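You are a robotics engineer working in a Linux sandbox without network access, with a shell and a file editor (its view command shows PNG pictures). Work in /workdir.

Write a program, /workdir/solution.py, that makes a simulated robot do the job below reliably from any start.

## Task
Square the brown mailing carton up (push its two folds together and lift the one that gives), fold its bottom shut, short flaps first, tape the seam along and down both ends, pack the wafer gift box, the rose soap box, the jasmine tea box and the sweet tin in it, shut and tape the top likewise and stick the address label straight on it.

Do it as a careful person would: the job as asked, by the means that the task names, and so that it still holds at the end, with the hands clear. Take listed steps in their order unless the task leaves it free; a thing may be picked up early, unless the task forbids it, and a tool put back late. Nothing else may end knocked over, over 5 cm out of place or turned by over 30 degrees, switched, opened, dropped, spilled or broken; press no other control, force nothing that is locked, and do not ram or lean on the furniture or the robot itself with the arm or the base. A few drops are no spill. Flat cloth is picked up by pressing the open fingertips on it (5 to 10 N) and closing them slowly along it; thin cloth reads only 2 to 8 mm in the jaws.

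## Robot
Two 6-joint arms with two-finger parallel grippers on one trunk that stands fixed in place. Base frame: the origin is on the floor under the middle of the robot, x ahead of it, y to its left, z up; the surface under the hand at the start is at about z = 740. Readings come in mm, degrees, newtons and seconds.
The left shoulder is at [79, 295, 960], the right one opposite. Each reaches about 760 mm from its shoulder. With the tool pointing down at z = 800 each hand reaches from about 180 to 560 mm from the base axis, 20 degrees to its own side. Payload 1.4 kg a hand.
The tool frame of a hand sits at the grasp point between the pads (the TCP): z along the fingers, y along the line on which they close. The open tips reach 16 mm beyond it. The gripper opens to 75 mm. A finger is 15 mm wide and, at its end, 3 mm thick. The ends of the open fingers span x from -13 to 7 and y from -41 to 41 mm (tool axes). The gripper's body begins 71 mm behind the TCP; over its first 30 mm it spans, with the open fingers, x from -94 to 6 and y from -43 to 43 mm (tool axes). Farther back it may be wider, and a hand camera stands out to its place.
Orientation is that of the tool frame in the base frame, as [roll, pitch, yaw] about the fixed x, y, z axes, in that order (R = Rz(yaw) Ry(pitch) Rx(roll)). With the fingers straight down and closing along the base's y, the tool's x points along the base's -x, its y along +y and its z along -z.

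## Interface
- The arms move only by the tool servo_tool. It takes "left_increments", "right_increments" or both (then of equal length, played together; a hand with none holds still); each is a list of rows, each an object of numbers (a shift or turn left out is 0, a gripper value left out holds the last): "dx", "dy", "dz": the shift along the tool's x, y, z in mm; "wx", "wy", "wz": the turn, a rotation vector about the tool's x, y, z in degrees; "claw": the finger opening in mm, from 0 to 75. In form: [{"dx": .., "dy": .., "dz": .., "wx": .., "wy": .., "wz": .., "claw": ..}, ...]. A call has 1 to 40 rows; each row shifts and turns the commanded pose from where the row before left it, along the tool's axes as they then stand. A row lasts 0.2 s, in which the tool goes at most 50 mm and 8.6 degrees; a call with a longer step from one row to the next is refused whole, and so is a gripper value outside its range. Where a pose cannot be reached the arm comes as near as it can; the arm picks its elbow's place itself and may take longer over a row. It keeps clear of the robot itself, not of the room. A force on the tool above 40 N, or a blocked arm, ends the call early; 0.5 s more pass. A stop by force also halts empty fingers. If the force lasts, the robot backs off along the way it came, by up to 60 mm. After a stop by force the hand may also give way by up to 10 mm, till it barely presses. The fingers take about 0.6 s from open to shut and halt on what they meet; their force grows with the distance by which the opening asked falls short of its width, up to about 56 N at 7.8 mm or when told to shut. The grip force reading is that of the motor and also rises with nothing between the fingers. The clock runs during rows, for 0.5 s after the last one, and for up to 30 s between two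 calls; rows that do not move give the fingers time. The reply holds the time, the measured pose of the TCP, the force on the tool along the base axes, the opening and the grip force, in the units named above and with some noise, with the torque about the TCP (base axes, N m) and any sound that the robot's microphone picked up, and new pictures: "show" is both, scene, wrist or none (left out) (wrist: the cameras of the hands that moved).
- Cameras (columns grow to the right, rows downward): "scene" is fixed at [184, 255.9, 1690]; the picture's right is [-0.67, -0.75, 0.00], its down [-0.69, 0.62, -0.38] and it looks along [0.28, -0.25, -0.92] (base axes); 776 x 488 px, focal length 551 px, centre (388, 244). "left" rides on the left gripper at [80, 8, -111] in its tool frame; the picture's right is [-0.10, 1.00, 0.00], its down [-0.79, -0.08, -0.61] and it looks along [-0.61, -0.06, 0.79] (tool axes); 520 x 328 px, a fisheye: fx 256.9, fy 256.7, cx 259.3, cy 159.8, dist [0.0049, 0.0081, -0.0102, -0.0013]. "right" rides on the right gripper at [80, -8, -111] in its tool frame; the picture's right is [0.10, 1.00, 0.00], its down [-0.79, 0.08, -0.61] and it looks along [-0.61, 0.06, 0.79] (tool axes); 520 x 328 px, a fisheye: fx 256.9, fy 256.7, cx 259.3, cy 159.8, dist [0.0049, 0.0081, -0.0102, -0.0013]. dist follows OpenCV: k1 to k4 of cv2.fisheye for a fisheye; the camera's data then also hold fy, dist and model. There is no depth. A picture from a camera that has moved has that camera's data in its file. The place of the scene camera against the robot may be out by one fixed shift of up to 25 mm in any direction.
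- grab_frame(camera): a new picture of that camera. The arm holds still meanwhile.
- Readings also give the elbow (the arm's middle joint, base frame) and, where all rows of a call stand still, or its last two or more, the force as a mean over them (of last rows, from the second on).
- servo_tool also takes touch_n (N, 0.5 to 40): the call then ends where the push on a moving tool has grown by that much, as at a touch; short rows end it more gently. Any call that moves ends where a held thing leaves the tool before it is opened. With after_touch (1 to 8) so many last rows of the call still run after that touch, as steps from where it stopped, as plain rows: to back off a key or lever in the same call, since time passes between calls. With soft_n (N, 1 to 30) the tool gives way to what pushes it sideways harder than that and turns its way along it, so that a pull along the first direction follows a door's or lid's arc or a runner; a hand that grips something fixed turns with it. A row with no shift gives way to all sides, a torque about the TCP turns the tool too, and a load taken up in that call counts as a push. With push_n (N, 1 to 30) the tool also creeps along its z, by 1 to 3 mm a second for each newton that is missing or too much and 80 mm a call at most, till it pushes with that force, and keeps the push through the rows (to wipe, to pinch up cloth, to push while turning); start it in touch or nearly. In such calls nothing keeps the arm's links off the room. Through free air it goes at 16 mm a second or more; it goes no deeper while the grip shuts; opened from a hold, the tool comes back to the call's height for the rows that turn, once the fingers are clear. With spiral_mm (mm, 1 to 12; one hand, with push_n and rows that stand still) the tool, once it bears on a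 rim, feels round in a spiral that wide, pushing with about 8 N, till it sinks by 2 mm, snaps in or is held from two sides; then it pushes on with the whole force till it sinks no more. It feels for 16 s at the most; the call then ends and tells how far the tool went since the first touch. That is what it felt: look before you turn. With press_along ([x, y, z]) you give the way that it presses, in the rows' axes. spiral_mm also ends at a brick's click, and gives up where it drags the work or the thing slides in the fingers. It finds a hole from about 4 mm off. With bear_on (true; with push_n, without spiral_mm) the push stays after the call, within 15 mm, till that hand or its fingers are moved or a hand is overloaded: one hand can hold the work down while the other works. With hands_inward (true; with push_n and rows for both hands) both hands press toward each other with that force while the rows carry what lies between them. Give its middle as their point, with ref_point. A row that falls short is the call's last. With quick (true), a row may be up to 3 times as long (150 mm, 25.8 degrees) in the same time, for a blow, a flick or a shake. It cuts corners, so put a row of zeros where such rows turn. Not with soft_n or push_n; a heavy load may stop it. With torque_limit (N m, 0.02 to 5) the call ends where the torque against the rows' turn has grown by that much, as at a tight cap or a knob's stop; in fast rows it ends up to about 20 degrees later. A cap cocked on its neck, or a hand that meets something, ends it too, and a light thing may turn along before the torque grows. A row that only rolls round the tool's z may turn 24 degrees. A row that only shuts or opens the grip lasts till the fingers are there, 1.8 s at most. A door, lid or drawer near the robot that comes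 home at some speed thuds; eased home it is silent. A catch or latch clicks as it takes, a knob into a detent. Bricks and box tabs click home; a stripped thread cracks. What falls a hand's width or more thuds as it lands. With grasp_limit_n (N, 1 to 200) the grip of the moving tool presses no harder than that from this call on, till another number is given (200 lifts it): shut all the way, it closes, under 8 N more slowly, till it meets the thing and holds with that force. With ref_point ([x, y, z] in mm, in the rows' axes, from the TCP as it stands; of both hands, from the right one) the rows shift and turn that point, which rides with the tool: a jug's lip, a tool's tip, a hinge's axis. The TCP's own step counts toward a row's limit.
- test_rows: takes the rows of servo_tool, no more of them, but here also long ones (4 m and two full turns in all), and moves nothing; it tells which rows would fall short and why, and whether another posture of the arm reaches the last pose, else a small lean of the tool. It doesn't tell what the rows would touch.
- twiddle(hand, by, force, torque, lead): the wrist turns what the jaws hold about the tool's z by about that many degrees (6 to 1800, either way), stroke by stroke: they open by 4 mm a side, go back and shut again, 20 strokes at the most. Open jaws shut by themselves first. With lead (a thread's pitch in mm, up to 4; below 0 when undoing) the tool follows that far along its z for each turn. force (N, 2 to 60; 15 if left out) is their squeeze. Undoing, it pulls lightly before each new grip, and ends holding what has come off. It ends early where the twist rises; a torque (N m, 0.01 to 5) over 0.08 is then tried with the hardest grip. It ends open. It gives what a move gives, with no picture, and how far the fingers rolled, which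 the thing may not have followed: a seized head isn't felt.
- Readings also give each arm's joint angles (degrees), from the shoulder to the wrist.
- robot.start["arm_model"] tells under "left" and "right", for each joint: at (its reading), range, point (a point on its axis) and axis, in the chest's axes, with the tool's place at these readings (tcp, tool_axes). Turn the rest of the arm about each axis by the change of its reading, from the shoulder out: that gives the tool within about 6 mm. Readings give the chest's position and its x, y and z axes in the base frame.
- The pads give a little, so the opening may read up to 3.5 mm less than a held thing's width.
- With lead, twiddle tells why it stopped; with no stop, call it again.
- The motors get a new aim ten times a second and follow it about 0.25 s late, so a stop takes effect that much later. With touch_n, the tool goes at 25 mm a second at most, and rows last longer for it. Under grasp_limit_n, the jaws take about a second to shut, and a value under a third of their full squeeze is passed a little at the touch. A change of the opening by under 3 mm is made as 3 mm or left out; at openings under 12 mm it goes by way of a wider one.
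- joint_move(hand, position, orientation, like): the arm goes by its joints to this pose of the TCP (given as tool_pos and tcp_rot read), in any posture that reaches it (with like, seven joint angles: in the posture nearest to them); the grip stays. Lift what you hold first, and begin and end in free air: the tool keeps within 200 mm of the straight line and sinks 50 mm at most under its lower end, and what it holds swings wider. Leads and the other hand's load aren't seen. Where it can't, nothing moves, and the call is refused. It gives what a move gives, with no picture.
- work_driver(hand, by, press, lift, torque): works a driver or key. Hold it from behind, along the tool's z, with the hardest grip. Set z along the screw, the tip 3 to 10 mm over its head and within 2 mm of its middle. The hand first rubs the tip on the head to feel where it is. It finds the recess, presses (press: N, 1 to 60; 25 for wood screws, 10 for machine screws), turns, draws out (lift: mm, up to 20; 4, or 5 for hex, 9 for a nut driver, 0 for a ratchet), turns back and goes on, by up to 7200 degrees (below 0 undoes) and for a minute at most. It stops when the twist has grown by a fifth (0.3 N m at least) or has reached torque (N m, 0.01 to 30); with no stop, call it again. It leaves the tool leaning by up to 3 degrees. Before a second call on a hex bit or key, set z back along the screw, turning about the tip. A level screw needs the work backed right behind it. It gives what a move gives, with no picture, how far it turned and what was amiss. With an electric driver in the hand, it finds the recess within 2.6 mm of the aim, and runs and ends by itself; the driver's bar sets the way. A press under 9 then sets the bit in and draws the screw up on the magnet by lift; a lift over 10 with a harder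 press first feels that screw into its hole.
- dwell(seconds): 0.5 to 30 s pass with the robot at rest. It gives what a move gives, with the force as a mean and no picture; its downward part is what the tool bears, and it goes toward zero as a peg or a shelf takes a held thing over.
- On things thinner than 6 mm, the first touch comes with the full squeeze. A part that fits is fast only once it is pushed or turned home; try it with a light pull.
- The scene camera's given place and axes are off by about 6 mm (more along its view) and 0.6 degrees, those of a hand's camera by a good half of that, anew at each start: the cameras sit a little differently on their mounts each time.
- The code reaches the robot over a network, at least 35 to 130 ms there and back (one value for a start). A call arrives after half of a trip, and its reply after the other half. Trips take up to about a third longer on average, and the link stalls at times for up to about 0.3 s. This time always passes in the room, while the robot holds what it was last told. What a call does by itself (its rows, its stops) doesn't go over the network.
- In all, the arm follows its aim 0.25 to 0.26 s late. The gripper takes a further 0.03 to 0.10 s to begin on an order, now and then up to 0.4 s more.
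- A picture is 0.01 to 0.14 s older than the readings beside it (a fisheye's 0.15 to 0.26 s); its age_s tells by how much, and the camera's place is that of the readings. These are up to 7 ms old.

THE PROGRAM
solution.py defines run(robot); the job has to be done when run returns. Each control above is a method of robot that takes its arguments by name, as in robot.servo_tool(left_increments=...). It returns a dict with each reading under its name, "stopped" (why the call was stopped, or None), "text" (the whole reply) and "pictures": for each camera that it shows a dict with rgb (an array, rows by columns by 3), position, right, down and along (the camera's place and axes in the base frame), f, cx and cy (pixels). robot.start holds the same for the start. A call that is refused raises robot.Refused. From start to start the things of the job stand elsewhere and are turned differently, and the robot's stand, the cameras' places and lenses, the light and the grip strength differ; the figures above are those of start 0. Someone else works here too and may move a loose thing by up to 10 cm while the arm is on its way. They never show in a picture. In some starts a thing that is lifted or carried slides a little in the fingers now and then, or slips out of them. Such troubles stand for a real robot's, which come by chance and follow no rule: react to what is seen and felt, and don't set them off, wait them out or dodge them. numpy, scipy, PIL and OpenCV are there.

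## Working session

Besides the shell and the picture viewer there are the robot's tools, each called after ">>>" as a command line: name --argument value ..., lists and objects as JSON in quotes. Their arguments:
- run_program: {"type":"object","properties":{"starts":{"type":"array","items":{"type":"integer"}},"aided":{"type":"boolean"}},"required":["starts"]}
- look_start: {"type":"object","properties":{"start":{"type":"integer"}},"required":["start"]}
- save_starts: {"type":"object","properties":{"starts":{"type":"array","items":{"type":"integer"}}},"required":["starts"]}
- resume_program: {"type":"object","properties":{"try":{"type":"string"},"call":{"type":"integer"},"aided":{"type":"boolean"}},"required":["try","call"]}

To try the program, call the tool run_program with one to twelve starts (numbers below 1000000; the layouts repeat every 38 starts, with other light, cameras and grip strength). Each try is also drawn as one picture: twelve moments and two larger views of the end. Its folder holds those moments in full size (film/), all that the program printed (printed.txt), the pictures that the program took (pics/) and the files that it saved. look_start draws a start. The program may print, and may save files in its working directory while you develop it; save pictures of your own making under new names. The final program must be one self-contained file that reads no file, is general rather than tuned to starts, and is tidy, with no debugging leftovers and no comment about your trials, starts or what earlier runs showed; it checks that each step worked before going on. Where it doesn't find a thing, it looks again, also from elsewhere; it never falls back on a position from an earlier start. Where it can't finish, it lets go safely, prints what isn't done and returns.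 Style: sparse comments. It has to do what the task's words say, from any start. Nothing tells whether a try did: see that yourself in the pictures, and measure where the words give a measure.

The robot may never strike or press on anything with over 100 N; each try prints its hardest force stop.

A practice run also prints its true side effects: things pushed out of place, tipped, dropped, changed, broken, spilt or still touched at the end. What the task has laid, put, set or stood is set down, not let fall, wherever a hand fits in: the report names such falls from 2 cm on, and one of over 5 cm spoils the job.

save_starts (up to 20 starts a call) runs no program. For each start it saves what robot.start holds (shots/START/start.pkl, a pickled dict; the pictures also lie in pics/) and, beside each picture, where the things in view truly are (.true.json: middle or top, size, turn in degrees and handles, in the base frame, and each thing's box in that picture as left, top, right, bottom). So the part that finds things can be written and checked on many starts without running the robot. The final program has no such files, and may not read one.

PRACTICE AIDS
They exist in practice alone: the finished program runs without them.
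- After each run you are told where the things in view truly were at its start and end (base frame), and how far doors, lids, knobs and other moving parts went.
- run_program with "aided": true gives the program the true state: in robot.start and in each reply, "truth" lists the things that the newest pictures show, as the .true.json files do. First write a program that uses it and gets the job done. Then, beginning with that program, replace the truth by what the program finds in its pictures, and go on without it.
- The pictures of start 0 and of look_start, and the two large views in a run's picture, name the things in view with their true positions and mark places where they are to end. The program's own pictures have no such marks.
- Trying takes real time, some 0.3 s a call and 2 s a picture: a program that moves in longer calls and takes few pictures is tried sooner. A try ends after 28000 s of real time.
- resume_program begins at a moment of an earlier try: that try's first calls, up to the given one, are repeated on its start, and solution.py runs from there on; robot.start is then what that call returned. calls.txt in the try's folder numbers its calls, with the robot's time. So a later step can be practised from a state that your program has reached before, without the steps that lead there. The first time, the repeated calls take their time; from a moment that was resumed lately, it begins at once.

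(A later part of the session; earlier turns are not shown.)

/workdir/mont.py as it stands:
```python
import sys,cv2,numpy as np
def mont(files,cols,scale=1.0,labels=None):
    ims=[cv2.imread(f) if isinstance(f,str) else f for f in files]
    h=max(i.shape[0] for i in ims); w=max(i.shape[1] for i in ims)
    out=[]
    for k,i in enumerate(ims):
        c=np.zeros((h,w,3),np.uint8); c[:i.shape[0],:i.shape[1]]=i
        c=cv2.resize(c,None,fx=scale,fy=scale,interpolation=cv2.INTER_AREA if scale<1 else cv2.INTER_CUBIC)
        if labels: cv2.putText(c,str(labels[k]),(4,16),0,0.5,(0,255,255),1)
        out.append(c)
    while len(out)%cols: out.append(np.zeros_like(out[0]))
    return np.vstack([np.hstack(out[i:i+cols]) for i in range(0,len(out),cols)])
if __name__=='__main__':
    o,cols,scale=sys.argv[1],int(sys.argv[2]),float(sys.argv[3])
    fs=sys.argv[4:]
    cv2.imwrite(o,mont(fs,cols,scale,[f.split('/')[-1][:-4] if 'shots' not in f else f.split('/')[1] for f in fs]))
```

>>> run_program --starts '[33863,77430,91368,50568,76602,48933,23515,67579,73152,84366,58542,8369]' --aided false

```text
start 33863: the program ran to its end; ended at 1150 s after 656 calls; force stops 0; side effects: none; picture: runs/094_start33863/film.png
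truly, at the start (base frame, mm): wafer gift box middle [289.0, 255.0, 757.0], turned -162.0 degrees; brown mailing carton inside top [391.0, 121.0, 818.0], turned -81.0 degrees; rose soap box middle [657.0, -80.0, 755.0], turned 24.0 degrees; jasmine tea box middle [636.0, 124.0, 759.0], turned -113.0 degrees; sweet tin middle [696.0, 37.0, 757.0], turned -152.0 degrees; address label middle [326.0, 369.0, 815.0], turned -81.0 degrees; label feeder middle [351.0, 373.0, 777.0], turned -81.0 degrees; brown mailing carton left bottom flap middle [346.0, 145.0, 748.0], turned to 0.0 degrees (shut 90.0, open 0.0); brown mailing carton front bottom flap middle [347.0, 114.0, 742.0], turned to 0.0 degrees (shut 90.0, open 0.0); brown mailing carton left wall middle [430.0, 158.0, 748.0], turned to 2.0 degrees (shut 90.0, open 0.0); brown mailing carton left top flap middle [514.0, 171.0, 748.0], turned to 0.0 degrees (shut 90.0, open 0.0); brown mailing carton front top flap middle [523.0, 142.0, 742.0], turned to 0.0 degrees (shut 90.0, open 0.0); red tape gun middle [514.0, -275.0, 769.0], turned 19.0 degrees; brown mailing carton back bottom flap middle [371.0, -34.0, 751.0], turned to 0.0 degrees (shut 90.0, open 0.0); brown mailing carton back wall middle [459.0, -20.0, 751.0], turned to 178.0 degrees (shut 90.0, open 0.0); brown mailing carton right bottom flap middle [380.0, -63.0, 744.0], turned to -0.0 degrees (shut 90.0, open 0.0)
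truly, at the end (base frame, mm): brown mailing carton middle [338.0, -78.0, 792.0], turned 114.0 degrees; address label middle [390.0, -54.0, 845.0], turned -155.0 degrees; label feeder middle [351.0, 373.0, 777.0], turned -81.0 degrees; red tape gun middle [514.0, -280.0, 769.0], turned 17.0 degrees; brown mailing carton left wall middle [451.0, -144.0, 792.0], turned to 88.9 degrees (shut 90.0, open 0.0); brown mailing carton left top flap middle [435.0, -109.0, 839.0], turned to 90.0 degrees (shut 90.0, open 0.0); brown mailing carton front top flap middle [373.0, -62.0, 843.0], turned to 90.3 degrees (shut 90.0, open 0.0); brown mailing carton right wall middle [365.0, 52.0, 792.0], turned to 88.9 degrees (shut 90.0, open 0.0); brown mailing carton right top flap middle [381.0, 17.0, 839.0], turned to 90.0 degrees (shut 90.0, open 0.0); brown mailing carton back top flap middle [443.0, -29.0, 843.0], turned to 90.2 degrees (shut 90.0, open 0.0)
truly, parts that move: brown mailing carton left bottom flap turns from 90 (shut) to 0 (open) degrees: 0 at the start, 0 to 144.8 on the way, 89.7 at the end; brown mailing carton front bottom flap turns from 90 (shut) to 0 (open) degrees: 0 at the start, -0.2 to 90.3 on the way, 90 at the end; brown mailing carton left wall turns from 90 (shut) to 0 (open) degrees: 2 at the start, 2 to 135 on the way, 88.9 at the end; brown mailing carton left top flap turns from 90 (shut) to 0 (open) degrees: 0 at the start, -0.6 to 134.4 on the way, 90 at the end; brown mailing carton front top flap turns from 90 (shut) to 0 (open) degrees: 0 at the start, 0 to 90.3 on the way, 90.3 at the end; brown mailing carton back bottom flap turns from 90 (shut) to 0 (open) degrees: 0 at the start, -18.2 to 90.3 on the way, 90 at the end; brown mailing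 carton back wall turns from 90 (shut) to 0 (open) degrees: 178 at the start, 45 to 178 on the way, 91.1 at the end; brown mailing carton right bottom flap turns from 90 (shut) to 0 (open) degrees: -0 at the start, -0.4 to 146.3 on the way, 89.8 at the end

start 77430: the program did not end by itself; ended at 13 s after 5 calls; force stops 0; side effects: none; picture: runs/094_start77430/film.png
truly, at the start (base frame, mm): brown mailing carton middle [431.0, -58.0, 742.0], turned -80.0 degrees; wafer gift box middle [622.0, 361.0, 757.0], turned 139.0 degrees; brown mailing carton inside top [387.0, -66.0, 818.0], turned -80.0 degrees; rose soap box middle [607.0, -6.0, 755.0], turned -51.0 degrees; jasmine tea box middle [347.0, 155.0, 759.0], turned 176.0 degrees; sweet tin middle [642.0, -119.0, 757.0], turned -24.0 degrees; address label middle [283.0, 281.0, 815.0], turned -88.0 degrees; label feeder middle [309.0, 282.0, 777.0], turned -88.0 degrees; red tape gun middle [406.0, -394.0, 769.0], turned 11.0 degrees; brown mailing carton left wall middle [426.0, -28.0, 748.0], turned to 2.0 degrees (shut 90.0, open 0.0); brown mailing carton left bottom flap middle [342.0, -43.0, 748.0], turned to 0.0 degrees (shut 90.0, open 0.0); brown mailing carton left top flap middle [509.0, -13.0, 748.0], turned to 0.0 degrees (shut 90.0, open 0.0); brown mailing carton right bottom flap middle [378.0, -250.0, 744.0], turned to -0.0 degrees (shut 90.0, open 0.0); brown mailing carton front bottom flap middle [343.0, -73.0, 742.0], turned to 0.0 degrees (shut 90.0, open 0.0); brown mailing carton back bottom flap middle [369.0, -221.0, 751.0], turned to 0.0 degrees (shut 90.0, open 0.0); brown mailing carton front top flap middle [518.0, -42.0, 742.0], turned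 to 0.0 degrees (shut 90.0, open 0.0)
truly, at the end (base frame, mm): brown mailing carton middle [431.0, -58.0, 742.0], turned -80.0 degrees; wafer gift box middle [622.0, 361.0, 757.0], turned 139.0 degrees; brown mailing carton inside top [387.0, -66.0, 818.0], turned -80.0 degrees; rose soap box middle [607.0, -6.0, 755.0], turned -51.0 degrees; jasmine tea box middle [347.0, 155.0, 759.0], turned 176.0 degrees; sweet tin middle [642.0, -119.0, 757.0], turned -24.0 degrees; address label middle [283.0, 281.0, 815.0], turned -88.0 degrees; label feeder middle [309.0, 282.0, 777.0], turned -88.0 degrees; red tape gun middle [406.0, -394.0, 769.0], turned 11.0 degrees; brown mailing carton back bottom flap middle [369.0, -221.0, 751.0], turned to 0.0 degrees (shut 90.0, open 0.0); brown mailing carton back wall middle [457.0, -205.0, 751.0], turned to 178.0 degrees (shut 90.0, open 0.0); brown mailing carton back top flap middle [544.0, -190.0, 751.0], turned to 0.0 degrees (shut 90.0, open 0.0); brown mailing carton front bottom flap middle [343.0, -73.0, 742.0], turned to 0.0 degrees (shut 90.0, open 0.0); brown mailing carton left bottom flap middle [342.0, -43.0, 748.0], turned to 0.0 degrees (shut 90.0, open 0.0)
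truly, parts that move: brown mailing carton left wall turns from 90 (shut) to 0 (open) degrees: 2 at the start, 2 to 2 on the way, 2 at the end; brown mailing carton left bottom flap turns from 90 (shut) to 0 (open) degrees: 0 at the start, 0 to 0 on the way, 0 at the end; brown mailing carton left top flap turns from 90 (shut) to 0 (open) degrees: 0 at the start, 0 to 0 on the way, 0 at the end; brown mailing carton right bottom flap turns from 90 (shut) to 0 (open) degrees: -0 at the start, -0 to -0 on the way, -0 at the end; brown mailing carton front bottom flap turns from 90 (shut) to 0 (open) degrees: 0 at the start, 0 to 0 on the way, 0 at the end; brown mailing carton back bottom flap turns from 90 (shut) to 0 (open) degrees: 0 at the start, 0 to 0 on the way, 0 at the end; brown mailing carton front top flap turns from 90 (shut) to 0 (open) degrees: 0 at the start, 0 to 0 on the way, 0 at the end; brown mailing carton back wall turns from 90 (shut) to 0 (open) degrees: 178 at the start, 178 to 178 on the way, 178 at the end

start 91368: the program ran to its end; ended at 1179 s after 716 calls; force stops 0; side effects: none; picture: runs/094_start91368/film.png
truly, at the start (base frame, mm): brown mailing carton middle [399.0, -41.0, 742.0], turned -84.0 degrees; wafer gift box middle [482.0, 168.0, 757.0], turned -56.0 degrees; brown mailing carton inside top [355.0, -46.0, 818.0], turned -84.0 degrees; rose soap box middle [600.0, -61.0, 755.0], turned 13.0 degrees; jasmine tea box middle [589.0, 115.0, 759.0], turned 99.0 degrees; sweet tin middle [617.0, -152.0, 757.0], turned -59.0 degrees; address label middle [284.0, 263.0, 815.0], turned -92.0 degrees; label feeder middle [310.0, 262.0, 777.0], turned -92.0 degrees; brown mailing carton back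 bottom flap middle [327.0, -200.0, 751.0], turned to 0.0 degrees (shut 90.0, open 0.0); brown mailing carton left bottom flap middle [311.0, -21.0, 748.0], turned to 0.0 degrees (shut 90.0, open 0.0); brown mailing carton front bottom flap middle [311.0, -51.0, 742.0], turned to 0.0 degrees (shut 90.0, open 0.0); brown mailing carton back wall middle [416.0, -190.0, 751.0], turned to 178.0 degrees (shut 90.0, open 0.0); brown mailing carton left wall middle [396.0, -11.0, 748.0], turned to 2.0 degrees (shut 90.0, open 0.0); brown mailing carton left top flap middle [480.0, -2.0, 748.0], turned to 0.0 degrees (shut 90.0, open 0.0); brown mailing carton back top flap middle [504.0, -180.0, 751.0], turned to 0.0 degrees (shut 90.0, open 0.0); brown mailing carton front top flap middle [487.0, -31.0, 742.0], turned to 0.0 degrees (shut 90.0, open 0.0)
truly, at the end (base frame, mm): brown mailing carton middle [337.0, -84.0, 792.0], turned 117.0 degrees; address label middle [386.0, -56.0, 845.0], turned -154.0 degrees; label feeder middle [310.0, 262.0, 777.0], turned -92.0 degrees; red tape gun middle [479.0, -424.0, 769.0], turned 8.0 degrees; brown mailing carton left top flap middle [436.0, -110.0, 839.0], turned to 90.0 degrees (shut 90.0, open 0.0); brown mailing carton left wall middle [454.0, -143.0, 792.0], turned to 88.9 degrees (shut 90.0, open 0.0); brown mailing carton front top flap middle [371.0, -67.0, 843.0], turned to 90.3 degrees (shut 90.0, open 0.0); brown mailing carton right wall middle [356.0, 47.0, 792.0], turned to 88.9 degrees (shut 90.0, open 0.0); yellow t-shirt middle [554.0, 679.0, 762.0], its own corners (two of the hem, then the upper outer ends) [[505.0, 654.0, 743.0], [558.0, 685.0, 742.0], [590.0, 619.0, 741.0], [506.0, 792.0, 741.0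]], the middle of its top edge [598.0, 716.0, 742.0], 22% lying open; brown mailing carton right top flap middle [374.0, 13.0, 839.0], turned to 90.0 degrees (shut 90.0, open 0.0); brown mailing carton back top flap middle [439.0, -29.0, 843.0], turned to 90.2 degrees (shut 90.0, open 0.0)
truly, parts that move: brown mailing carton back bottom flap turns from 90 (shut) to 0 (open) degrees: 0 at the start, -20 to 90.3 on the way, 90 at the end; brown mailing carton left bottom flap turns from 90 (shut) to 0 (open) degrees: 0 at the start, 0 to 144.3 on the way, 89.8 at the end; brown mailing carton front bottom flap turns from 90 (shut) to 0 (open) degrees: 0 at the start, 0 to 90.3 on the way, 90 at the end; brown mailing carton back wall turns from 90 (shut) to 0 (open) degrees: 178 at the start, 45 to 178 on the way, 91.1 at the end; brown mailing carton left wall turns from 90 (shut) to 0 (open) degrees: 2 at the start, 2 to 135 on the way, 88.9 at the end; brown mailing carton left top flap turns from 90 (shut) to 0 (open) degrees: 0 at the start, -0.5 to 134.3 on the way, 90 at the end; brown mailing carton back top flap turns from 90 (shut) to 0 (open) degrees: 0 at the start, -17.3 to 90.3 on the way, 90.2 at the end; brown mailing carton front top flap turns from 90 (shut) to 0 (open) degrees: 0 at the start, 0 to 90.3 on the way, 90.3 at the end

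start 50568: the program ran to its end; ended at 1224 s after 711 calls; force stops 0; side effects: none; picture: runs/094_start50568/film.png
truly, at the start (base frame, mm): brown mailing carton middle [421.0, -26.0, 742.0], turned -68.0 degrees; wafer gift box middle [622.0, 267.0, 757.0], turned -132.0 degrees; brown mailing carton inside top [380.0, -43.0, 818.0], turned -68.0 degrees; rose soap box middle [683.0, 138.0, 755.0], turned 150.0 degrees; jasmine tea box middle [668.0, -55.0, 759.0], turned -39.0 degrees; sweet tin middle [642.0, -299.0, 757.0], turned -174.0 degrees; address label middle [414.0, 222.0, 815.0], turned -119.0 degrees; label feeder middle [436.0, 210.0, 777.0], turned -119.0 degrees; red tape gun middle [435.0, -476.0, 769.0], turned -1.0 degrees; brown mailing carton left bottom flap middle [331.0, -31.0, 748.0], turned to 0.0 degrees (shut 90.0, open 0.0); brown mailing carton left wall middle [410.0, 1.0, 748.0], turned to 2.0 degrees (shut 90.0, open 0.0); brown mailing carton front bottom flap middle [339.0, -60.0, 742.0], turned to 0.0 degrees (shut 90.0, open 0.0); brown mailing carton left top flap middle [488.0, 34.0, 748.0], turned to 0.0 degrees (shut 90.0, open 0.0); brown mailing carton front top flap middle [503.0, 8.0, 742.0], turned to 0.0 degrees (shut 90.0, open 0.0); brown mailing carton right bottom flap middle [411.0, -225.0, 744.0], turned to -0.0 degrees (shut 90.0, open 0.0); brown mailing carton back bottom flap middle [396.0, -199.0, 751.0], turned to 0.0 degrees (shut 90.0, open 0.0)
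truly, at the end (base frame, mm): brown mailing carton middle [339.0, -92.0, 792.0], turned 118.0 degrees; address label middle [386.0, -64.0, 845.0], turned -152.0 degrees; red tape gun middle [439.0, -460.0, 769.0], turned 0.0 degrees; label feeder middle [436.0, 210.0, 777.0], turned -119.0 degrees; brown mailing carton left top flap middle [438.0, -116.0, 839.0], turned to 90.0 degrees (shut 90.0, open 0.0); brown mailing carton left wall middle [457.0, -150.0, 792.0], turned to 89.0 degrees (shut 90.0, open 0.0); brown mailing carton front top flap middle [373.0, -74.0, 843.0], turned to 90.3 degrees (shut 90.0, open 0.0); brown mailing carton right wall middle [357.0, 39.0, 792.0], turned to 89.0 degrees (shut 90.0, open 0.0); brown mailing carton back top flap middle [441.0, -36.0, 843.0], turned to 90.2 degrees (shut 90.0, open 0.0); brown mailing carton right top flap middle [375.0, 6.0, 839.0], turned to 90.0 degrees (shut 90.0, open 0.0)
truly, parts that move: brown mailing carton left bottom flap turns from 90 (shut) to 0 (open) degrees: 0 at the start, -0.2 to 143.6 on the way, 89.7 at the end; brown mailing carton left wall turns from 90 (shut) to 0 (open) degrees: 2 at the start, 2 to 135 on the way, 89 at the end; brown mailing carton front bottom flap turns from 90 (shut) to 0 (open) degrees: 0 at the start, 0 to 90.3 on the way, 90 at the end; brown mailing carton left top flap turns from 90 (shut) to 0 (open) degrees: 0 at the start, -0.8 to 134.3 on the way, 90 at the end; brown mailing carton front top flap turns from 90 (shut) to 0 (open) degrees: 0 at the start, 0 to 90.3 on the way, 90.3 at the end; brown mailing carton right bottom flap turns from 90 (shut) to 0 (open) degrees: -0 at the start, -0 to 146.5 on the way, 89.7 at the end; brown mailing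 carton back bottom flap turns from 90 (shut) to 0 (open) degrees: 0 at the start, -19.1 to 90.3 on the way, 90 at the end; brown mailing carton back wall turns from 90 (shut) to 0 (open) degrees: 178 at the start, 45 to 178 on the way, 91 at the end

start 76602: the program ran to its end; ended at 1476 s after 756 calls; force stops 0; side effects: none; picture: runs/094_start76602/film.png
truly, at the start (base frame, mm): wafer gift box middle [616.0, 277.0, 757.0], turned -63.0 degrees; brown mailing carton inside top [350.0, 62.0, 818.0], turned -90.0 degrees; rose soap box middle [606.0, 22.0, 755.0], turned -172.0 degrees; jasmine tea box middle [590.0, -148.0, 759.0], turned 50.0 degrees; sweet tin middle [578.0, -304.0, 757.0], turned -100.0 degrees; address label middle [353.0, 292.0, 815.0], turned -86.0 degrees; label feeder middle [379.0, 293.0, 777.0], turned -86.0 degrees; brown mailing carton left bottom flap middle [310.0, 92.0, 748.0], turned to 0.0 degrees (shut 90.0, open 0.0); brown mailing carton left wall middle [395.0, 92.0, 748.0], turned to 2.0 degrees (shut 90.0, open 0.0); brown mailing carton front bottom flap middle [306.0, 62.0, 742.0], turned to 0.0 degrees (shut 90.0, open 0.0); brown mailing carton left top flap middle [480.0, 93.0, 748.0], turned to 0.0 degrees (shut 90.0, open 0.0); red tape gun middle [431.0, -402.0, 769.0], turned -4.0 degrees; brown mailing carton front top flap middle [484.0, 63.0, 742.0], turned to 0.0 degrees (shut 90.0, open 0.0); brown mailing carton back wall middle [396.0, -88.0, 751.0], turned to 178.0 degrees (shut 90.0, open 0.0); brown mailing carton back bottom flap middle [307.0, -88.0, 751.0], turned to 0.0 degrees (shut 90.0, open 0.0); brown mailing carton back top flap middle [485.0, -87.0,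 751.0], turned to 0.0 degrees (shut 90.0, open 0.0)
truly, at the end (base frame, mm): brown mailing carton middle [340.0, -81.0, 792.0], turned 114.0 degrees; address label middle [393.0, -57.0, 845.0], turned -156.0 degrees; label feeder middle [379.0, 294.0, 777.0], turned -86.0 degrees; red tape gun middle [429.0, -385.0, 769.0], turned -2.0 degrees; brown mailing carton left wall middle [453.0, -146.0, 792.0], turned to 89.0 degrees (shut 90.0, open 0.0); brown mailing carton left top flap middle [437.0, -112.0, 839.0], turned to 90.0 degrees (shut 90.0, open 0.0); brown mailing carton front top flap middle [374.0, -65.0, 843.0], turned to 90.3 degrees (shut 90.0, open 0.0); brown mailing carton right wall middle [366.0, 49.0, 792.0], turned to 89.0 degrees (shut 90.0, open 0.0); brown mailing carton right top flap middle [382.0, 15.0, 839.0], turned to 90.0 degrees (shut 90.0, open 0.0); brown mailing carton back top flap middle [444.0, -32.0, 843.0], turned to 90.2 degrees (shut 90.0, open 0.0)
truly, parts that move: brown mailing carton left bottom flap turns from 90 (shut) to 0 (open) degrees: 0 at the start, 0 to 144.5 on the way, 89.8 at the end; brown mailing carton left wall turns from 90 (shut) to 0 (open) degrees: 2 at the start, 2 to 135 on the way, 89 at the end; brown mailing carton front bottom flap turns from 90 (shut) to 0 (open) degrees: 0 at the start, -0.9 to 90.3 on the way, 90 at the end; brown mailing carton left top flap turns from 90 (shut) to 0 (open) degrees: 0 at the start, -0.7 to 134.3 on the way, 90 at the end; brown mailing carton front top flap turns from 90 (shut) to 0 (open) degrees: 0 at the start, 0 to 90.3 on the way, 90.3 at the end; brown mailing carton back wall turns from 90 (shut) to 0 (open) degrees: 178 at the start, 45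 to 178 on the way, 91 at the end; brown mailing carton back bottom flap turns from 90 (shut) to 0 (open) degrees: 0 at the start, -17.5 to 90.3 on the way, 90 at the end; brown mailing carton back top flap turns from 90 (shut) to 0 (open) degrees: 0 at the start, -18.2 to 90.3 on the way, 90.2 at the end
While shutting and taping its bottom: the gun slipped out of the fingers.
While packing the sweet tin: the sweet tin slipped out of the fingers.
While shutting and taping its top: the long flaps jam.

start 48933: the program ran to its end; ended at 1291 s after 835 calls; force stops 0; side effects: none; picture: runs/094_start48933/film.png
truly, at the start (base frame, mm): wafer gift box middle [608.0, 229.0, 757.0], turned 62.0 degrees; brown mailing carton inside top [349.0, -114.0, 818.0], turned -87.0 degrees; rose soap box middle [608.0, -177.0, 755.0], turned 175.0 degrees; jasmine tea box middle [591.0, -55.0, 759.0], turned -50.0 degrees; sweet tin middle [630.0, -274.0, 757.0], turned 178.0 degrees; address label middle [343.0, 267.0, 815.0], turned -98.0 degrees; label feeder middle [368.0, 263.0, 777.0], turned -98.0 degrees; brown mailing carton left bottom flap middle [307.0, -86.0, 748.0], turned to 0.0 degrees (shut 90.0, open 0.0); brown mailing carton left wall middle [392.0, -82.0, 748.0], turned to 2.0 degrees (shut 90.0, open 0.0); brown mailing carton front bottom flap middle [305.0, -117.0, 742.0], turned to 0.0 degrees (shut 90.0, open 0.0); red tape gun middle [457.0, -464.0, 769.0], turned 11.0 degrees; brown mailing carton back bottom flap middle [312.0, -266.0, 751.0], turned to 0.0 degrees (shut 90.0, open 0.0); brown mailing carton back wall middle [401.0, -262.0, 751.0], turned to 178.0 degrees (shut 90.0, open 0.0); brown mailing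 carton left top flap middle [477.0, -78.0, 748.0], turned to 0.0 degrees (shut 90.0, open 0.0); brown mailing carton front top flap middle [482.0, -108.0, 742.0], turned to 0.0 degrees (shut 90.0, open 0.0); brown mailing carton back top flap middle [489.0, -258.0, 751.0], turned to 0.0 degrees (shut 90.0, open 0.0)
truly, at the end (base frame, mm): brown mailing carton middle [341.0, -81.0, 792.0], turned 116.0 degrees; address label middle [394.0, -54.0, 845.0], turned -153.0 degrees; label feeder middle [368.0, 263.0, 777.0], turned -98.0 degrees; red tape gun middle [446.0, -453.0, 769.0], turned 4.0 degrees; brown mailing carton left top flap middle [439.0, -108.0, 839.0], turned to 90.0 degrees (shut 90.0, open 0.0); brown mailing carton left wall middle [457.0, -141.0, 792.0], turned to 89.0 degrees (shut 90.0, open 0.0); brown mailing carton front top flap middle [375.0, -64.0, 843.0], turned to 90.3 degrees (shut 90.0, open 0.0); yellow t-shirt middle [580.0, 628.0, 762.0], its own corners (two of the hem, then the upper outer ends) [[530.0, 605.0, 743.0], [584.0, 634.0, 742.0], [613.0, 566.0, 741.0], [537.0, 743.0, 741.0]], the middle of its top edge [626.0, 663.0, 742.0], 22% lying open; brown mailing carton right wall middle [362.0, 50.0, 792.0], turned to 89.0 degrees (shut 90.0, open 0.0); brown mailing carton right top flap middle [380.0, 16.0, 839.0], turned to 90.0 degrees (shut 90.0, open 0.0); brown mailing carton back top flap middle [444.0, -27.0, 843.0], turned to 90.2 degrees (shut 90.0, open 0.0)
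truly, parts that move: brown mailing carton left bottom flap turns from 90 (shut) to 0 (open) degrees: 0 at the start, 0 to 144.9 on the way, 89.7 at the end; brown mailing carton left wall turns from 90 (shut) to 0 (open) degrees: 2 at the start, 2 to 135 on the way, 89 at the end; brown mailing carton front bottom flap turns from 90 (shut) to 0 (open) degrees: 0 at the start, 0 to 90.3 on the way, 90 at the end; brown mailing carton back bottom flap turns from 90 (shut) to 0 (open) degrees: 0 at the start, -20.1 to 90.3 on the way, 90 at the end; brown mailing carton back wall turns from 90 (shut) to 0 (open) degrees: 178 at the start, 45 to 178 on the way, 91 at the end; brown mailing carton left top flap turns from 90 (shut) to 0 (open) degrees: 0 at the start, -0.2 to 134.3 on the way, 90 at the end; brown mailing carton front top flap turns from 90 (shut) to 0 (open) degrees: 0 at the start, 0 to 90.3 on the way, 90.3 at the end; brown mailing carton back top flap turns from 90 (shut) to 0 (open) degrees: 0 at the start, -19.1 to 90.3 on the way, 90.2 at the end
While packing the rose soap box: the rose soap box slipped out of the fingers.
While putting the tape gun back: the gun slipped out of the fingers.
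While putting the tape gun back: the gun cannot be brought to its place.

start 23515: the program ran to its end; ended at 1480 s after 999 calls; force stops 0; side effects: none; picture: runs/094_start23515/film.png
truly, at the start (base frame, mm): brown mailing carton middle [399.0, 69.0, 742.0], turned -106.0 degrees; wafer gift box middle [450.0, 381.0, 757.0], turned 105.0 degrees; brown mailing carton inside top [356.0, 81.0, 818.0], turned -106.0 degrees; rose soap box middle [589.0, 109.0, 755.0], turned 166.0 degrees; jasmine tea box middle [638.0, 371.0, 759.0], turned -160.0 degrees; sweet tin middle [616.0, -54.0, 757.0], turned 107.0 degrees; address label middle [304.0, 348.0, 815.0], turned -87.0 degrees; label feeder middle [330.0, 349.0, 777.0], turned -87.0 degrees; brown mailing carton back bottom flap middle [272.0, -50.0, 751.0], turned to 0.0 degrees (shut 90.0, open 0.0); brown mailing carton back wall middle [357.0, -75.0, 751.0], turned to 178.0 degrees (shut 90.0, open 0.0); brown mailing carton front bottom flap middle [313.0, 94.0, 742.0], turned to 0.0 degrees (shut 90.0, open 0.0); brown mailing carton left bottom flap middle [326.0, 121.0, 748.0], turned to 0.0 degrees (shut 90.0, open 0.0); brown mailing carton back top flap middle [442.0, -100.0, 751.0], turned to 0.0 degrees (shut 90.0, open 0.0); brown mailing carton left wall middle [407.0, 98.0, 748.0], turned to 2.0 degrees (shut 90.0, open 0.0); brown mailing carton front top flap middle [484.0, 44.0, 742.0], turned to 0.0 degrees (shut 90.0, open 0.0); brown mailing carton left top flap middle [489.0, 74.0, 748.0], turned to 0.0 degrees (shut 90.0, open 0.0)
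truly, at the end (base frame, mm): brown mailing carton middle [341.0, -86.0, 792.0], turned 116.0 degrees; address label middle [312.0, 339.0, 815.0], turned -75.0 degrees; label feeder middle [330.0, 349.0, 777.0], turned -87.0 degrees; brown mailing carton left top flap middle [439.0, -113.0, 839.0], turned to 90.0 degrees (shut 90.0, open 0.0); brown mailing carton left wall middle [456.0, -148.0, 792.0], turned to 88.9 degrees (shut 90.0, open 0.0); brown mailing carton front top flap middle [375.0, -70.0, 843.0], turned to 90.3 degrees (shut 90.0, open 0.0); red tape gun middle [548.0, -242.0, 769.0], turned 61.0 degrees; brown mailing carton right wall middle [363.0, 45.0, 792.0], turned to 88.9 degrees (shut 90.0, open 0.0); brown mailing carton front bottom flap middle [375.0, -70.0, 742.0], turned to 90.0 degrees (shut 90.0, open 0.0); brown mailing carton back top flap middle [443.0, -33.0, 843.0], turned to 90.3 degrees (shut 90.0, open 0.0); brown mailing carton right top flap middle [380.0, 11.0, 839.0], turned to 90.0 degrees (shut 90.0, open 0.0)
truly, parts that move: brown mailing carton back bottom flap turns from 90 (shut) to 0 (open) degrees: 0 at the start, -18.9 to 90.4 on the way, 90 at the end; brown mailing carton back wall turns from 90 (shut) to 0 (open) degrees: 178 at the start, 45 to 178 on the way, 91.1 at the end; brown mailing carton front bottom flap turns from 90 (shut) to 0 (open) degrees: 0 at the start, 0 to 90.5 on the way, 90 at the end; brown mailing carton left bottom flap turns from 90 (shut) to 0 (open) degrees: 0 at the start, 0 to 144.8 on the way, 89.7 at the end; brown mailing carton back top flap turns from 90 (shut) to 0 (open) degrees: 0 at the start, -18.8 to 90.3 on the way, 90.3 at the end; brown mailing carton left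 wall turns from 90 (shut) to 0 (open) degrees: 2 at the start, 2 to 135 on the way, 88.9 at the end; brown mailing carton front top flap turns from 90 (shut) to 0 (open) degrees: 0 at the start, 0 to 90.3 on the way, 90.3 at the end; brown mailing carton left top flap turns from 90 (shut) to 0 (open) degrees: 0 at the start, 0 to 134.3 on the way, 90 at the end
While packing the wafer gift box: the wafer gift box slipped out of the fingers.
While sticking the label on: the label did not come off its feeder.
While sticking the label on: the label did not come off its feeder.
While sticking the label on: the label did not come off its feeder.
While sticking the label on: the label did not come off its feeder.
While sticking the label on: the label did not come off its feeder.
While sticking the label on: the label did not come off its feeder.
While sticking the label on: the label did not come off its feeder.
While sticking the label on: the label did not come off its feeder.
While sticking the label on: the label did not come off its feeder.
While sticking the label on: the label did not come off its feeder.
While sticking the label on: the label did not come off its feeder.
While sticking the label on: the label did not come off its feeder.
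While sticking the label on: the label did not come off its feeder.
While sticking the label on: the label did not come off its feeder.
Not done: sticking the label on, putting the tape gun back, taking the hands away.

start 67579: the program ran to its end; ended at 1271 s after 766 calls; force stops 0; side effects: none; picture: runs/094_start67579/film.png
truly, at the start (base frame, mm): wafer gift box middle [673.0, 319.0, 757.0], turned -169.0 degrees; brown mailing carton inside top [458.0, 135.0, 818.0], turned -88.0 degrees; rose soap box middle [696.0, 52.0, 755.0], turned 82.0 degrees; jasmine tea box middle [728.0, 166.0, 759.0], turned -26.0 degrees; sweet tin middle [636.0, -153.0, 757.0], turned 18.0 degrees; address label middle [394.0, 349.0, 815.0], turned -59.0 degrees; label feeder middle [416.0, 363.0, 777.0], turned -59.0 degrees; brown mailing carton left bottom flap middle [417.0, 164.0, 748.0], turned to 0.0 degrees (shut 90.0, open 0.0); brown mailing carton front bottom flap middle [414.0, 134.0, 742.0], turned to 0.0 degrees (shut 90.0, open 0.0); brown mailing carton left wall middle [502.0, 167.0, 748.0], turned to 2.0 degrees (shut 90.0, open 0.0); brown mailing carton back bottom flap middle [419.0, -16.0, 751.0], turned to 0.0 degrees (shut 90.0, open 0.0); brown mailing carton left top flap middle [587.0, 170.0, 748.0], turned to 0.0 degrees (shut 90.0, open 0.0); brown mailing carton front top flap middle [592.0, 140.0, 742.0], turned to 0.0 degrees (shut 90.0, open 0.0); red tape gun middle [636.0, -282.0, 769.0], turned 6.0 degrees; brown mailing carton right bottom flap middle [424.0, -46.0, 744.0], turned to -0.0 degrees (shut 90.0, open 0.0); brown mailing carton back wall middle [508.0, -13.0, 751.0], turned to 178.0 degrees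 (shut 90.0, open 0.0)
truly, at the end (base frame, mm): brown mailing carton middle [371.0, -71.0, 792.0], turned 117.0 degrees; address label middle [421.0, -42.0, 845.0], turned -152.0 degrees; label feeder middle [416.0, 363.0, 777.0], turned -59.0 degrees; brown mailing carton left top flap middle [470.0, -95.0, 839.0], turned to 90.0 degrees (shut 90.0, open 0.0); brown mailing carton left wall middle [488.0, -129.0, 792.0], turned to 88.9 degrees (shut 90.0, open 0.0); brown mailing carton front top flap middle [405.0, -53.0, 843.0], turned to 90.3 degrees (shut 90.0, open 0.0); brown mailing carton right wall middle [390.0, 61.0, 792.0], turned to 88.9 degrees (shut 90.0, open 0.0); red tape gun middle [619.0, -280.0, 769.0], turned 3.0 degrees; brown mailing carton right top flap middle [408.0, 27.0, 839.0], turned to 90.0 degrees (shut 90.0, open 0.0)
truly, parts that move: brown mailing carton left bottom flap turns from 90 (shut) to 0 (open) degrees: 0 at the start, 0 to 144.5 on the way, 89.7 at the end; brown mailing carton front bottom flap turns from 90 (shut) to 0 (open) degrees: 0 at the start, 0 to 90.3 on the way, 90 at the end; brown mailing carton left wall turns from 90 (shut) to 0 (open) degrees: 2 at the start, 2 to 135 on the way, 88.9 at the end; brown mailing carton back bottom flap turns from 90 (shut) to 0 (open) degrees: 0 at the start, -18.3 to 90.3 on the way, 90 at the end; brown mailing carton left top flap turns from 90 (shut) to 0 (open) degrees: 0 at the start, 0 to 134.3 on the way, 90 at the end; brown mailing carton front top flap turns from 90 (shut) to 0 (open) degrees: 0 at the start, 0 to 90.3 on the way, 90.3 at the end; brown mailing carton right bottom flap turns from 90 (shut) to 0 (open) degrees: -0 at the start, -0 to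 147.7 on the way, 89.7 at the end; brown mailing carton back wall turns from 90 (shut) to 0 (open) degrees: 178 at the start, 45 to 178 on the way, 91.1 at the end

start 73152: the program ran to its end; ended at 1353 s after 713 calls; force stops 0; side effects: none; picture: runs/094_start73152/film.png
truly, at the start (base frame, mm): brown mailing carton middle [361.0, 17.0, 742.0], turned -87.0 degrees; wafer gift box middle [474.0, 209.0, 757.0], turned -13.0 degrees; brown mailing carton inside top [317.0, 14.0, 818.0], turned -87.0 degrees; rose soap box middle [538.0, -20.0, 755.0], turned -85.0 degrees; jasmine tea box middle [597.0, 94.0, 759.0], turned 45.0 degrees; sweet tin middle [561.0, -122.0, 757.0], turned -114.0 degrees; address label middle [279.0, 268.0, 815.0], turned -87.0 degrees; label feeder middle [305.0, 269.0, 777.0], turned -87.0 degrees; brown mailing carton back bottom flap middle [280.0, -137.0, 751.0], turned to 0.0 degrees (shut 90.0, open 0.0); brown mailing carton back wall middle [368.0, -133.0, 751.0], turned to 178.0 degrees (shut 90.0, open 0.0); brown mailing carton left wall middle [360.0, 47.0, 748.0], turned to 2.0 degrees (shut 90.0, open 0.0); brown mailing carton left bottom flap middle [275.0, 43.0, 748.0], turned to 0.0 degrees (shut 90.0, open 0.0); brown mailing carton left top flap middle [444.0, 51.0, 748.0], turned to 0.0 degrees (shut 90.0, open 0.0); brown mailing carton back top flap middle [457.0, -129.0, 751.0], turned to 0.0 degrees (shut 90.0, open 0.0); brown mailing carton front bottom flap middle [272.0, 12.0, 742.0], turned to 0.0 degrees (shut 90.0, open 0.0); brown mailing carton front top flap middle [450.0, 21.0, 742.0], turned to 0.0 degrees (shut 90.0, open 0.0)
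truly, at the end (base frame, mm): brown mailing carton middle [340.0, -83.0, 792.0], turned 117.0 degrees; address label middle [388.0, -54.0, 845.0], turned -155.0 degrees; red tape gun middle [396.0, -385.0, 769.0], turned 7.0 degrees; label feeder middle [305.0, 269.0, 777.0], turned -87.0 degrees; brown mailing carton left top flap middle [439.0, -109.0, 839.0], turned to 89.9 degrees (shut 90.0, open 0.0); brown mailing carton left wall middle [456.0, -143.0, 792.0], turned to 88.9 degrees (shut 90.0, open 0.0); brown mailing carton front top flap middle [374.0, -66.0, 843.0], turned to 90.3 degrees (shut 90.0, open 0.0); yellow t-shirt middle [509.0, 700.0, 762.0], its own corners (two of the hem, then the upper outer ends) [[461.0, 674.0, 743.0], [513.0, 706.0, 742.0], [545.0, 639.0, 741.0], [460.0, 812.0, 741.0]], the middle of its top edge [553.0, 737.0, 742.0], 22% lying open; brown mailing carton right wall middle [360.0, 48.0, 792.0], turned to 88.9 degrees (shut 90.0, open 0.0); brown mailing carton back top flap middle [442.0, -29.0, 843.0], turned to 90.2 degrees (shut 90.0, open 0.0); brown mailing carton right top flap middle [378.0, 14.0, 839.0], turned to 89.9 degrees (shut 90.0, open 0.0)
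truly, parts that move: brown mailing carton back bottom flap turns from 90 (shut) to 0 (open) degrees: 0 at the start, -18.5 to 90.3 on the way, 90 at the end; brown mailing carton back wall turns from 90 (shut) to 0 (open) degrees: 178 at the start, 45 to 178 on the way, 91.1 at the end; brown mailing carton left wall turns from 90 (shut) to 0 (open) degrees: 2 at the start, 2 to 135 on the way, 88.9 at the end; brown mailing carton left bottom flap turns from 90 (shut) to 0 (open) degrees: 0 at the start, -0.3 to 144.7 on the way, 89.7 at the end; brown mailing carton left top flap turns from 90 (shut) to 0 (open) degrees: 0 at the start, -1.1 to 134.3 on the way, 89.9 at the end; brown mailing carton back top flap turns from 90 (shut) to 0 (open) degrees: 0 at the start, -19.2 to 90.3 on the way, 90.2 at the end; brown mailing carton front bottom flap turns from 90 (shut) to 0 (open) degrees: 0 at the start, -0.7 to 90.3 on the way, 90 at the end; brown mailing carton front top flap turns from 90 (shut) to 0 (open) degrees: 0 at the start, 0 to 90.3 on the way, 90.3 at the end

start 84366: the program ran to its end; ended at 1202 s after 709 calls; force stops 0; side effects: none; picture: runs/094_start84366/film.png
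truly, at the start (base frame, mm): brown mailing carton middle [457.0, 31.0, 742.0], turned -99.0 degrees; wafer gift box middle [629.0, 241.0, 757.0], turned 99.0 degrees; brown mailing carton inside top [413.0, 38.0, 818.0], turned -99.0 degrees; rose soap box middle [648.0, -42.0, 755.0], turned 106.0 degrees; jasmine tea box middle [652.0, 75.0, 759.0], turned -7.0 degrees; sweet tin middle [621.0, -165.0, 757.0], turned -126.0 degrees; address label middle [407.0, 268.0, 815.0], turned -96.0 degrees; label feeder middle [433.0, 266.0, 777.0], turned -96.0 degrees; brown mailing carton back bottom flap middle [345.0, -103.0, 751.0], turned to 0.0 degrees (shut 90.0, open 0.0); brown mailing carton back wall middle [433.0, -117.0, 751.0], turned to 178.0 degrees (shut 90.0, open 0.0); brown mailing carton left bottom flap middle [378.0, 74.0, 748.0], turned to 0.0 degrees (shut 90.0, open 0.0); brown mailing carton front bottom flap middle [369.0, 45.0, 742.0], turned to 0.0 degrees (shut 90.0, open 0.0); brown mailing carton back top flap middle [521.0, -131.0, 751.0], turned to 0.0 degrees (shut 90.0, open 0.0); brown mailing carton left wall middle [461.0, 61.0, 748.0], turned to 2.0 degrees (shut 90.0, open 0.0); brown mailing carton front top flap middle [544.0, 17.0, 742.0], turned to 0.0 degrees (shut 90.0, open 0.0); brown mailing carton left top flap middle [545.0, 47.0, 748.0], turned to 0.0 degrees (shut 90.0, open 0.0)
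truly, at the end (base frame, mm): brown mailing carton middle [343.0, -93.0, 792.0], turned 116.0 degrees; address label middle [395.0, -66.0, 845.0], turned -153.0 degrees; label feeder middle [433.0, 266.0, 777.0], turned -96.0 degrees; red tape gun middle [517.0, -359.0, 769.0], turned 19.0 degrees; brown mailing carton left top flap middle [441.0, -120.0, 839.0], turned to 90.0 degrees (shut 90.0, open 0.0); brown mailing carton left wall middle [459.0, -154.0, 792.0], turned to 88.9 degrees (shut 90.0, open 0.0); brown mailing carton front top flap middle [377.0, -76.0, 843.0], turned to 90.3 degrees (shut 90.0, open 0.0); brown mailing carton right wall middle [365.0, 38.0, 792.0], turned to 88.9 degrees (shut 90.0, open 0.0); brown mailing carton back top flap middle [446.0, -40.0, 843.0], turned to 90.2 degrees (shut 90.0, open 0.0); brown mailing carton right top flap middle [382.0, 4.0, 839.0], turned to 90.0 degrees (shut 90.0, open 0.0)
truly, parts that move: brown mailing carton back bottom flap turns from 90 (shut) to 0 (open) degrees: 0 at the start, -19.4 to 90.3 on the way, 90 at the end; brown mailing carton back wall turns from 90 (shut) to 0 (open) degrees: 178 at the start, 45 to 178 on the way, 91.1 at the end; brown mailing carton left bottom flap turns from 90 (shut) to 0 (open) degrees: 0 at the start, -0.8 to 144.3 on the way, 89.7 at the end; brown mailing carton front bottom flap turns from 90 (shut) to 0 (open) degrees: 0 at the start, 0 to 90.3 on the way, 90 at the end; brown mailing carton back top flap turns from 90 (shut) to 0 (open) degrees: 0 at the start, -18.9 to 90.3 on the way, 90.2 at the end; brown mailing carton left wall turns from 90 (shut) to 0 (open) degrees: 2 at the start, 2 to 135 on the way, 88.9 at the end; brown mailing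 carton front top flap turns from 90 (shut) to 0 (open) degrees: 0 at the start, 0 to 90.3 on the way, 90.3 at the end; brown mailing carton left top flap turns from 90 (shut) to 0 (open) degrees: 0 at the start, -0.7 to 134.3 on the way, 90 at the end
While packing the sweet tin: the sweet tin slipped out of the fingers.

start 58542: the program ran to its end; ended at 412 s after 251 calls; force stops 0; side effects: none; picture: runs/094_start58542/film.png
truly, at the start (base frame, mm): brown mailing carton middle [380.0, 47.0, 742.0], turned -83.0 degrees; wafer gift box middle [538.0, 355.0, 757.0], turned 114.0 degrees; brown mailing carton inside top [335.0, 41.0, 818.0], turned -83.0 degrees; rose soap box middle [593.0, 25.0, 755.0], turned -87.0 degrees; jasmine tea box middle [552.0, 198.0, 759.0], turned -15.0 degrees; sweet tin middle [600.0, -132.0, 757.0], turned 80.0 degrees; address label middle [278.0, 291.0, 815.0], turned -83.0 degrees; red tape gun middle [446.0, -359.0, 769.0], turned 17.0 degrees; label feeder middle [304.0, 294.0, 777.0], turned -83.0 degrees; brown mailing carton right bottom flap middle [318.0, -142.0, 744.0], turned to -0.0 degrees (shut 90.0, open 0.0); brown mailing carton back bottom flap middle [311.0, -113.0, 751.0], turned to 0.0 degrees (shut 90.0, open 0.0); brown mailing carton right wall middle [402.0, -132.0, 744.0], turned to 2.0 degrees (shut 90.0, open 0.0); brown mailing carton back wall middle [399.0, -102.0, 751.0], turned to 178.0 degrees (shut 90.0, open 0.0); yellow t-shirt middle [474.0, 739.0, 762.0], its own corners (two of the hem, then the upper outer ends) [[428.0, 710.0, 743.0], [478.0, 746.0, 742.0], [515.0, 682.0, 741.0], [416.0, 848.0, 741.0]], the middle of its top edge [515.0, 780.0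, 742.0], 22% lying open; brown mailing carton back top flap middle [487.0, -90.0, 751.0], turned to 0.0 degrees (shut 90.0, open 0.0)
truly, at the end (base frame, mm): brown mailing carton middle [329.0, -68.0, 866.0], turned -69.0 degrees; wafer gift box middle [538.0, 355.0, 757.0], turned 114.0 degrees; brown mailing carton inside top [401.0, -41.0, 911.0], turned -69.0 degrees; rose soap box middle [643.0, 99.0, 755.0], turned -71.0 degrees; jasmine tea box middle [552.0, 198.0, 759.0], turned -15.0 degrees; sweet tin middle [600.0, -132.0, 757.0], turned 80.0 degrees; address label middle [278.0, 291.0, 815.0], turned -83.0 degrees; label feeder middle [304.0, 294.0, 777.0], turned -83.0 degrees; brown mailing carton right wall middle [440.0, -142.0, 866.0], turned to 88.2 degrees (shut 90.0, open 0.0); brown mailing carton right bottom flap middle [427.0, -106.0, 914.0], turned to 88.6 degrees (shut 90.0, open 0.0); brown mailing carton right top flap middle [440.0, -143.0, 782.0], turned to 0.0 degrees (shut 90.0, open 0.0); brown mailing carton front bottom flap middle [358.0, -57.0, 940.0], turned to 53.2 degrees (shut 90.0, open 0.0); brown mailing carton left wall middle [363.0, 57.0, 866.0], turned to 88.2 degrees (shut 90.0, open 0.0); brown mailing carton front top flap middle [330.0, -68.0, 778.0], turned to 1.9 degrees (shut 90.0, open 0.0); brown mailing carton left bottom flap middle [376.0, 21.0, 914.0], turned to 88.5 degrees (shut 90.0, open 0.0); brown mailing carton left top flap middle [363.0, 56.0, 782.0], turned to 1.3 degrees (shut 90.0, open 0.0)
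truly, parts that move: brown mailing carton right bottom flap turns from 90 (shut) to 0 (open) degrees: -0 at the start, -0.4 to 147.3 on the way, 88.6 at the end; brown mailing carton back bottom flap turns from 90 (shut) to 0 (open) degrees: 0 at the start, -19.6 to 90.3 on the way, 53.2 at the end; brown mailing carton right wall turns from 90 (shut) to 0 (open) degrees: 2 at the start, 2 to 135 on the way, 88.2 at the end; brown mailing carton back wall turns from 90 (shut) to 0 (open) degrees: 178 at the start, 45 to 178 on the way, 91.8 at the end; brown mailing carton back top flap turns from 90 (shut) to 0 (open) degrees: 0 at the start, -0.7 to 1.3 on the way, -0.7 at the end; brown mailing carton left bottom flap turns from 90 (shut) to 0 (open) degrees: 0 at the start, -0.1 to 144.7 on the way, 88.5 at the end; brown mailing carton left wall turns from 90 (shut) to 0 (open) degrees: 2 at the start, 2 to 135 on the way, 88.2 at the end; brown mailing carton front bottom flap turns from 90 (shut) to 0 (open) degrees: 0 at the start, -0.2 to 90.3 on the way, 53.2 at the end
While shutting and taping its bottom: the gun slipped out of the fingers.
While shutting and taping its bottom: no room or reach to move the gun.
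While shutting and taping its bottom: no room or reach to move the gun.
While shutting and taping its bottom: no room or reach to move the gun.
While shutting and taping its bottom: no room or reach to move the gun.
While shutting and taping its bottom: no room or reach to move the gun.
While shutting and taping its bottom: no room or reach to move the gun.
While shutting and taping its bottom: no room or reach to move the gun.
While shutting and taping its bottom: no room or reach to move the gun.
While shutting and taping its bottom: no room or reach to move the gun.
While shutting and taping its bottom: no room or reach to move the gun.
While shutting and taping its bottom: no room or reach to move the gun.
While shutting and taping its bottom: no room or reach to move the gun.
Not done: shutting and taping its bottom, turning it over, standing it on its bottom, packing the wafer gift box, packing the rose soap box, turning it round, packing the jasmine tea box, packing the sweet tin, shutting and taping its top, sticking the label on, putting the tape gun back, taking the hands away.

start 8369: the program ran to its end; ended at 1191 s after 669 calls; force stops 0; side effects: none; picture: runs/094_start8369/film.png
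truly, at the start (base frame, mm): wafer gift box middle [592.0, 66.0, 757.0], turned 60.0 degrees; brown mailing carton inside top [350.0, -167.0, 818.0], turned -104.0 degrees; rose soap box middle [573.0, -224.0, 755.0], turned 109.0 degrees; jasmine tea box middle [608.0, -101.0, 759.0], turned -169.0 degrees; sweet tin middle [551.0, -350.0, 757.0], turned 140.0 degrees; address label middle [421.0, 175.0, 815.0], turned -76.0 degrees; brown mailing carton back wall middle [357.0, -323.0, 751.0], turned to 178.0 degrees (shut 90.0, open 0.0); brown mailing carton back bottom flap middle [271.0, -302.0, 751.0], turned to 0.0 degrees (shut 90.0, open 0.0); brown mailing carton back top flap middle [443.0, -344.0, 751.0], turned to 0.0 degrees (shut 90.0, open 0.0); brown mailing carton left bottom flap middle [318.0, -128.0, 748.0], turned to 0.0 degrees (shut 90.0, open 0.0); brown mailing carton front bottom flap middle [307.0, -156.0, 742.0], turned to 0.0 degrees (shut 90.0, open 0.0); brown mailing carton left wall middle [400.0, -148.0, 748.0], turned to 2.0 degrees (shut 90.0, open 0.0); label feeder middle [447.0, 182.0, 777.0], turned -76.0 degrees; brown mailing carton front top flap middle [479.0, -199.0, 742.0], turned to 0.0 degrees (shut 90.0, open 0.0); brown mailing carton left top flap middle [483.0, -169.0, 748.0], turned to 0.0 degrees (shut 90.0, open 0.0); red tape gun middle [367.0, -520.0, 769.0], turned -2.0 degrees
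truly, at the end (base frame, mm): brown mailing carton middle [346.0, -99.0, 792.0], turned 116.0 degrees; address label middle [400.0, -69.0, 845.0], turned -153.0 degrees; red tape gun middle [375.0, -530.0, 769.0], turned -8.0 degrees; label feeder middle [447.0, 182.0, 777.0], turned -75.0 degrees; brown mailing carton left top flap middle [444.0, -125.0, 839.0], turned to 90.0 degrees (shut 90.0, open 0.0); brown mailing carton left wall middle [462.0, -159.0, 792.0], turned to 88.9 degrees (shut 90.0, open 0.0); brown mailing carton front top flap middle [380.0, -82.0, 843.0], turned to 90.3 degrees (shut 90.0, open 0.0); brown mailing carton right wall middle [367.0, 32.0, 792.0], turned to 88.9 degrees (shut 90.0, open 0.0); brown mailing carton back top flap middle [449.0, -45.0, 843.0], turned to 90.2 degrees (shut 90.0, open 0.0); brown mailing carton right top flap middle [385.0, -2.0, 839.0], turned to 90.0 degrees (shut 90.0, open 0.0)
truly, parts that move: brown mailing carton back wall turns from 90 (shut) to 0 (open) degrees: 178 at the start, 45 to 178 on the way, 91.1 at the end; brown mailing carton back bottom flap turns from 90 (shut) to 0 (open) degrees: 0 at the start, -19.4 to 90.3 on the way, 90 at the end; brown mailing carton back top flap turns from 90 (shut) to 0 (open) degrees: 0 at the start, -18.1 to 90.3 on the way, 90.2 at the end; brown mailing carton left bottom flap turns from 90 (shut) to 0 (open) degrees: 0 at the start, 0 to 144.9 on the way, 89.7 at the end; brown mailing carton front bottom flap turns from 90 (shut) to 0 (open) degrees: 0 at the start, 0 to 90.3 on the way, 90 at the end; brown mailing carton left wall turns from 90 (shut) to 0 (open) degrees: 2 at the start, 2 to 135 on the way, 88.9 at the end; brown mailing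 carton front top flap turns from 90 (shut) to 0 (open) degrees: 0 at the start, 0 to 90.3 on the way, 90.3 at the end; brown mailing carton left top flap turns from 90 (shut) to 0 (open) degrees: 0 at the start, 0 to 134.4 on the way, 90 at the end
```

```bash
cd /workdir; ls runs/094_start77430 runs/094_start77430/pics; cat runs/094_start77430/printed.txt; cat runs/094_start77430/calls.txt | cut -c1-300; ls runs/094_start33863/pics | head -20; head -12 runs/094_start33863/calls.txt | cut -c1-200; cat rd.py; cat cq.py
```

```text
runs/094_start77430:
calls.txt
film
film.png
pics
printed.txt
solution.py

runs/094_start77430/pics:
000_left.json
000_left.png
000_right.json
000_right.png
000_scene.json
000_scene.png
001_left.json
001_left.png
001_right.json
001_right.png
002_left.json
002_left.png
002_right.json
002_right.png
004_left.json
004_left.png
004_right.json
004_right.png
005_left.json
005_left.png
005_right.json
005_right.png
007_scene.json
007_scene.png
1 3.0 s servo_tool
2 5.8 s servo_tool
3 9.6 s servo_tool
4 12.6 s servo_tool
5 12.9 s grab_frame
000_left.json
000_left.png
000_right.json
000_right.png
000_scene.json
000_scene.png
001_left.json
001_left.png
001_right.json
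001_right.png
002_left.json
002_left.png
002_right.json
002_right.png
004_left.json
004_left.png
004_right.json
004_right.png
005_left.json
005_left.png
1 2.4 s servo_tool
2 5.2 s servo_tool
3 9.0 s servo_tool
4 12.0 s servo_tool
5 12.3 s grab_frame
6 43.6 s servo_tool
7 43.6 s grab_frame
8 43.8 s grab_frame
9 44.8 s servo_tool
10 46.2 s servo_tool
11 47.2 s servo_tool
12 48.2 s servo_tool
import glob
def rd(run):
    a,_,b=str(run).partition('.')
    return sorted(glob.glob(f'/workdir/runs/{int(a):03d}_start{b or "*"}'))[0]
if __name__=='__main__':
    import sys; print(rd(sys.argv[1]))
# cq.py RUN cols scale cam t0 t1 [x0,y0,x1,y1]: pictures of a clean run by robot time
import sys,glob,os,cv2
from mont import mont
from rd import rd
d=rd(sys.argv[1]); C=[l.split() for l in open(d+'/calls.txt')]
F=sorted(glob.glob(d+'/pics/*.png'),key=lambda f:int(os.path.basename(f).split('_')[0]))[11:]
G=[c for c in C if c[3]=='grab_frame']; assert len(F)==len(G),(len(F),len(G))
S=[(f,c) for f,c in zip(F,G) if os.path.basename(f).split('_')[1][0] in sys.argv[4] and float(sys.argv[5])<=float(c[1])<=float(sys.argv[6])]
b=[int(x) for x in sys.argv[7].split(',')] if len(sys.argv)>7 else (0,0,999,999)
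m=mont([cv2.imread(f)[b[1]:b[3],b[0]:b[2]].copy() for f,c in S],int(sys.argv[2]),float(sys.argv[3]),['#%s %ss'%(c[0],c[1]) for f,c in S]); print(m.shape,len(S)); cv2.imwrite('v/a.png',m)
```

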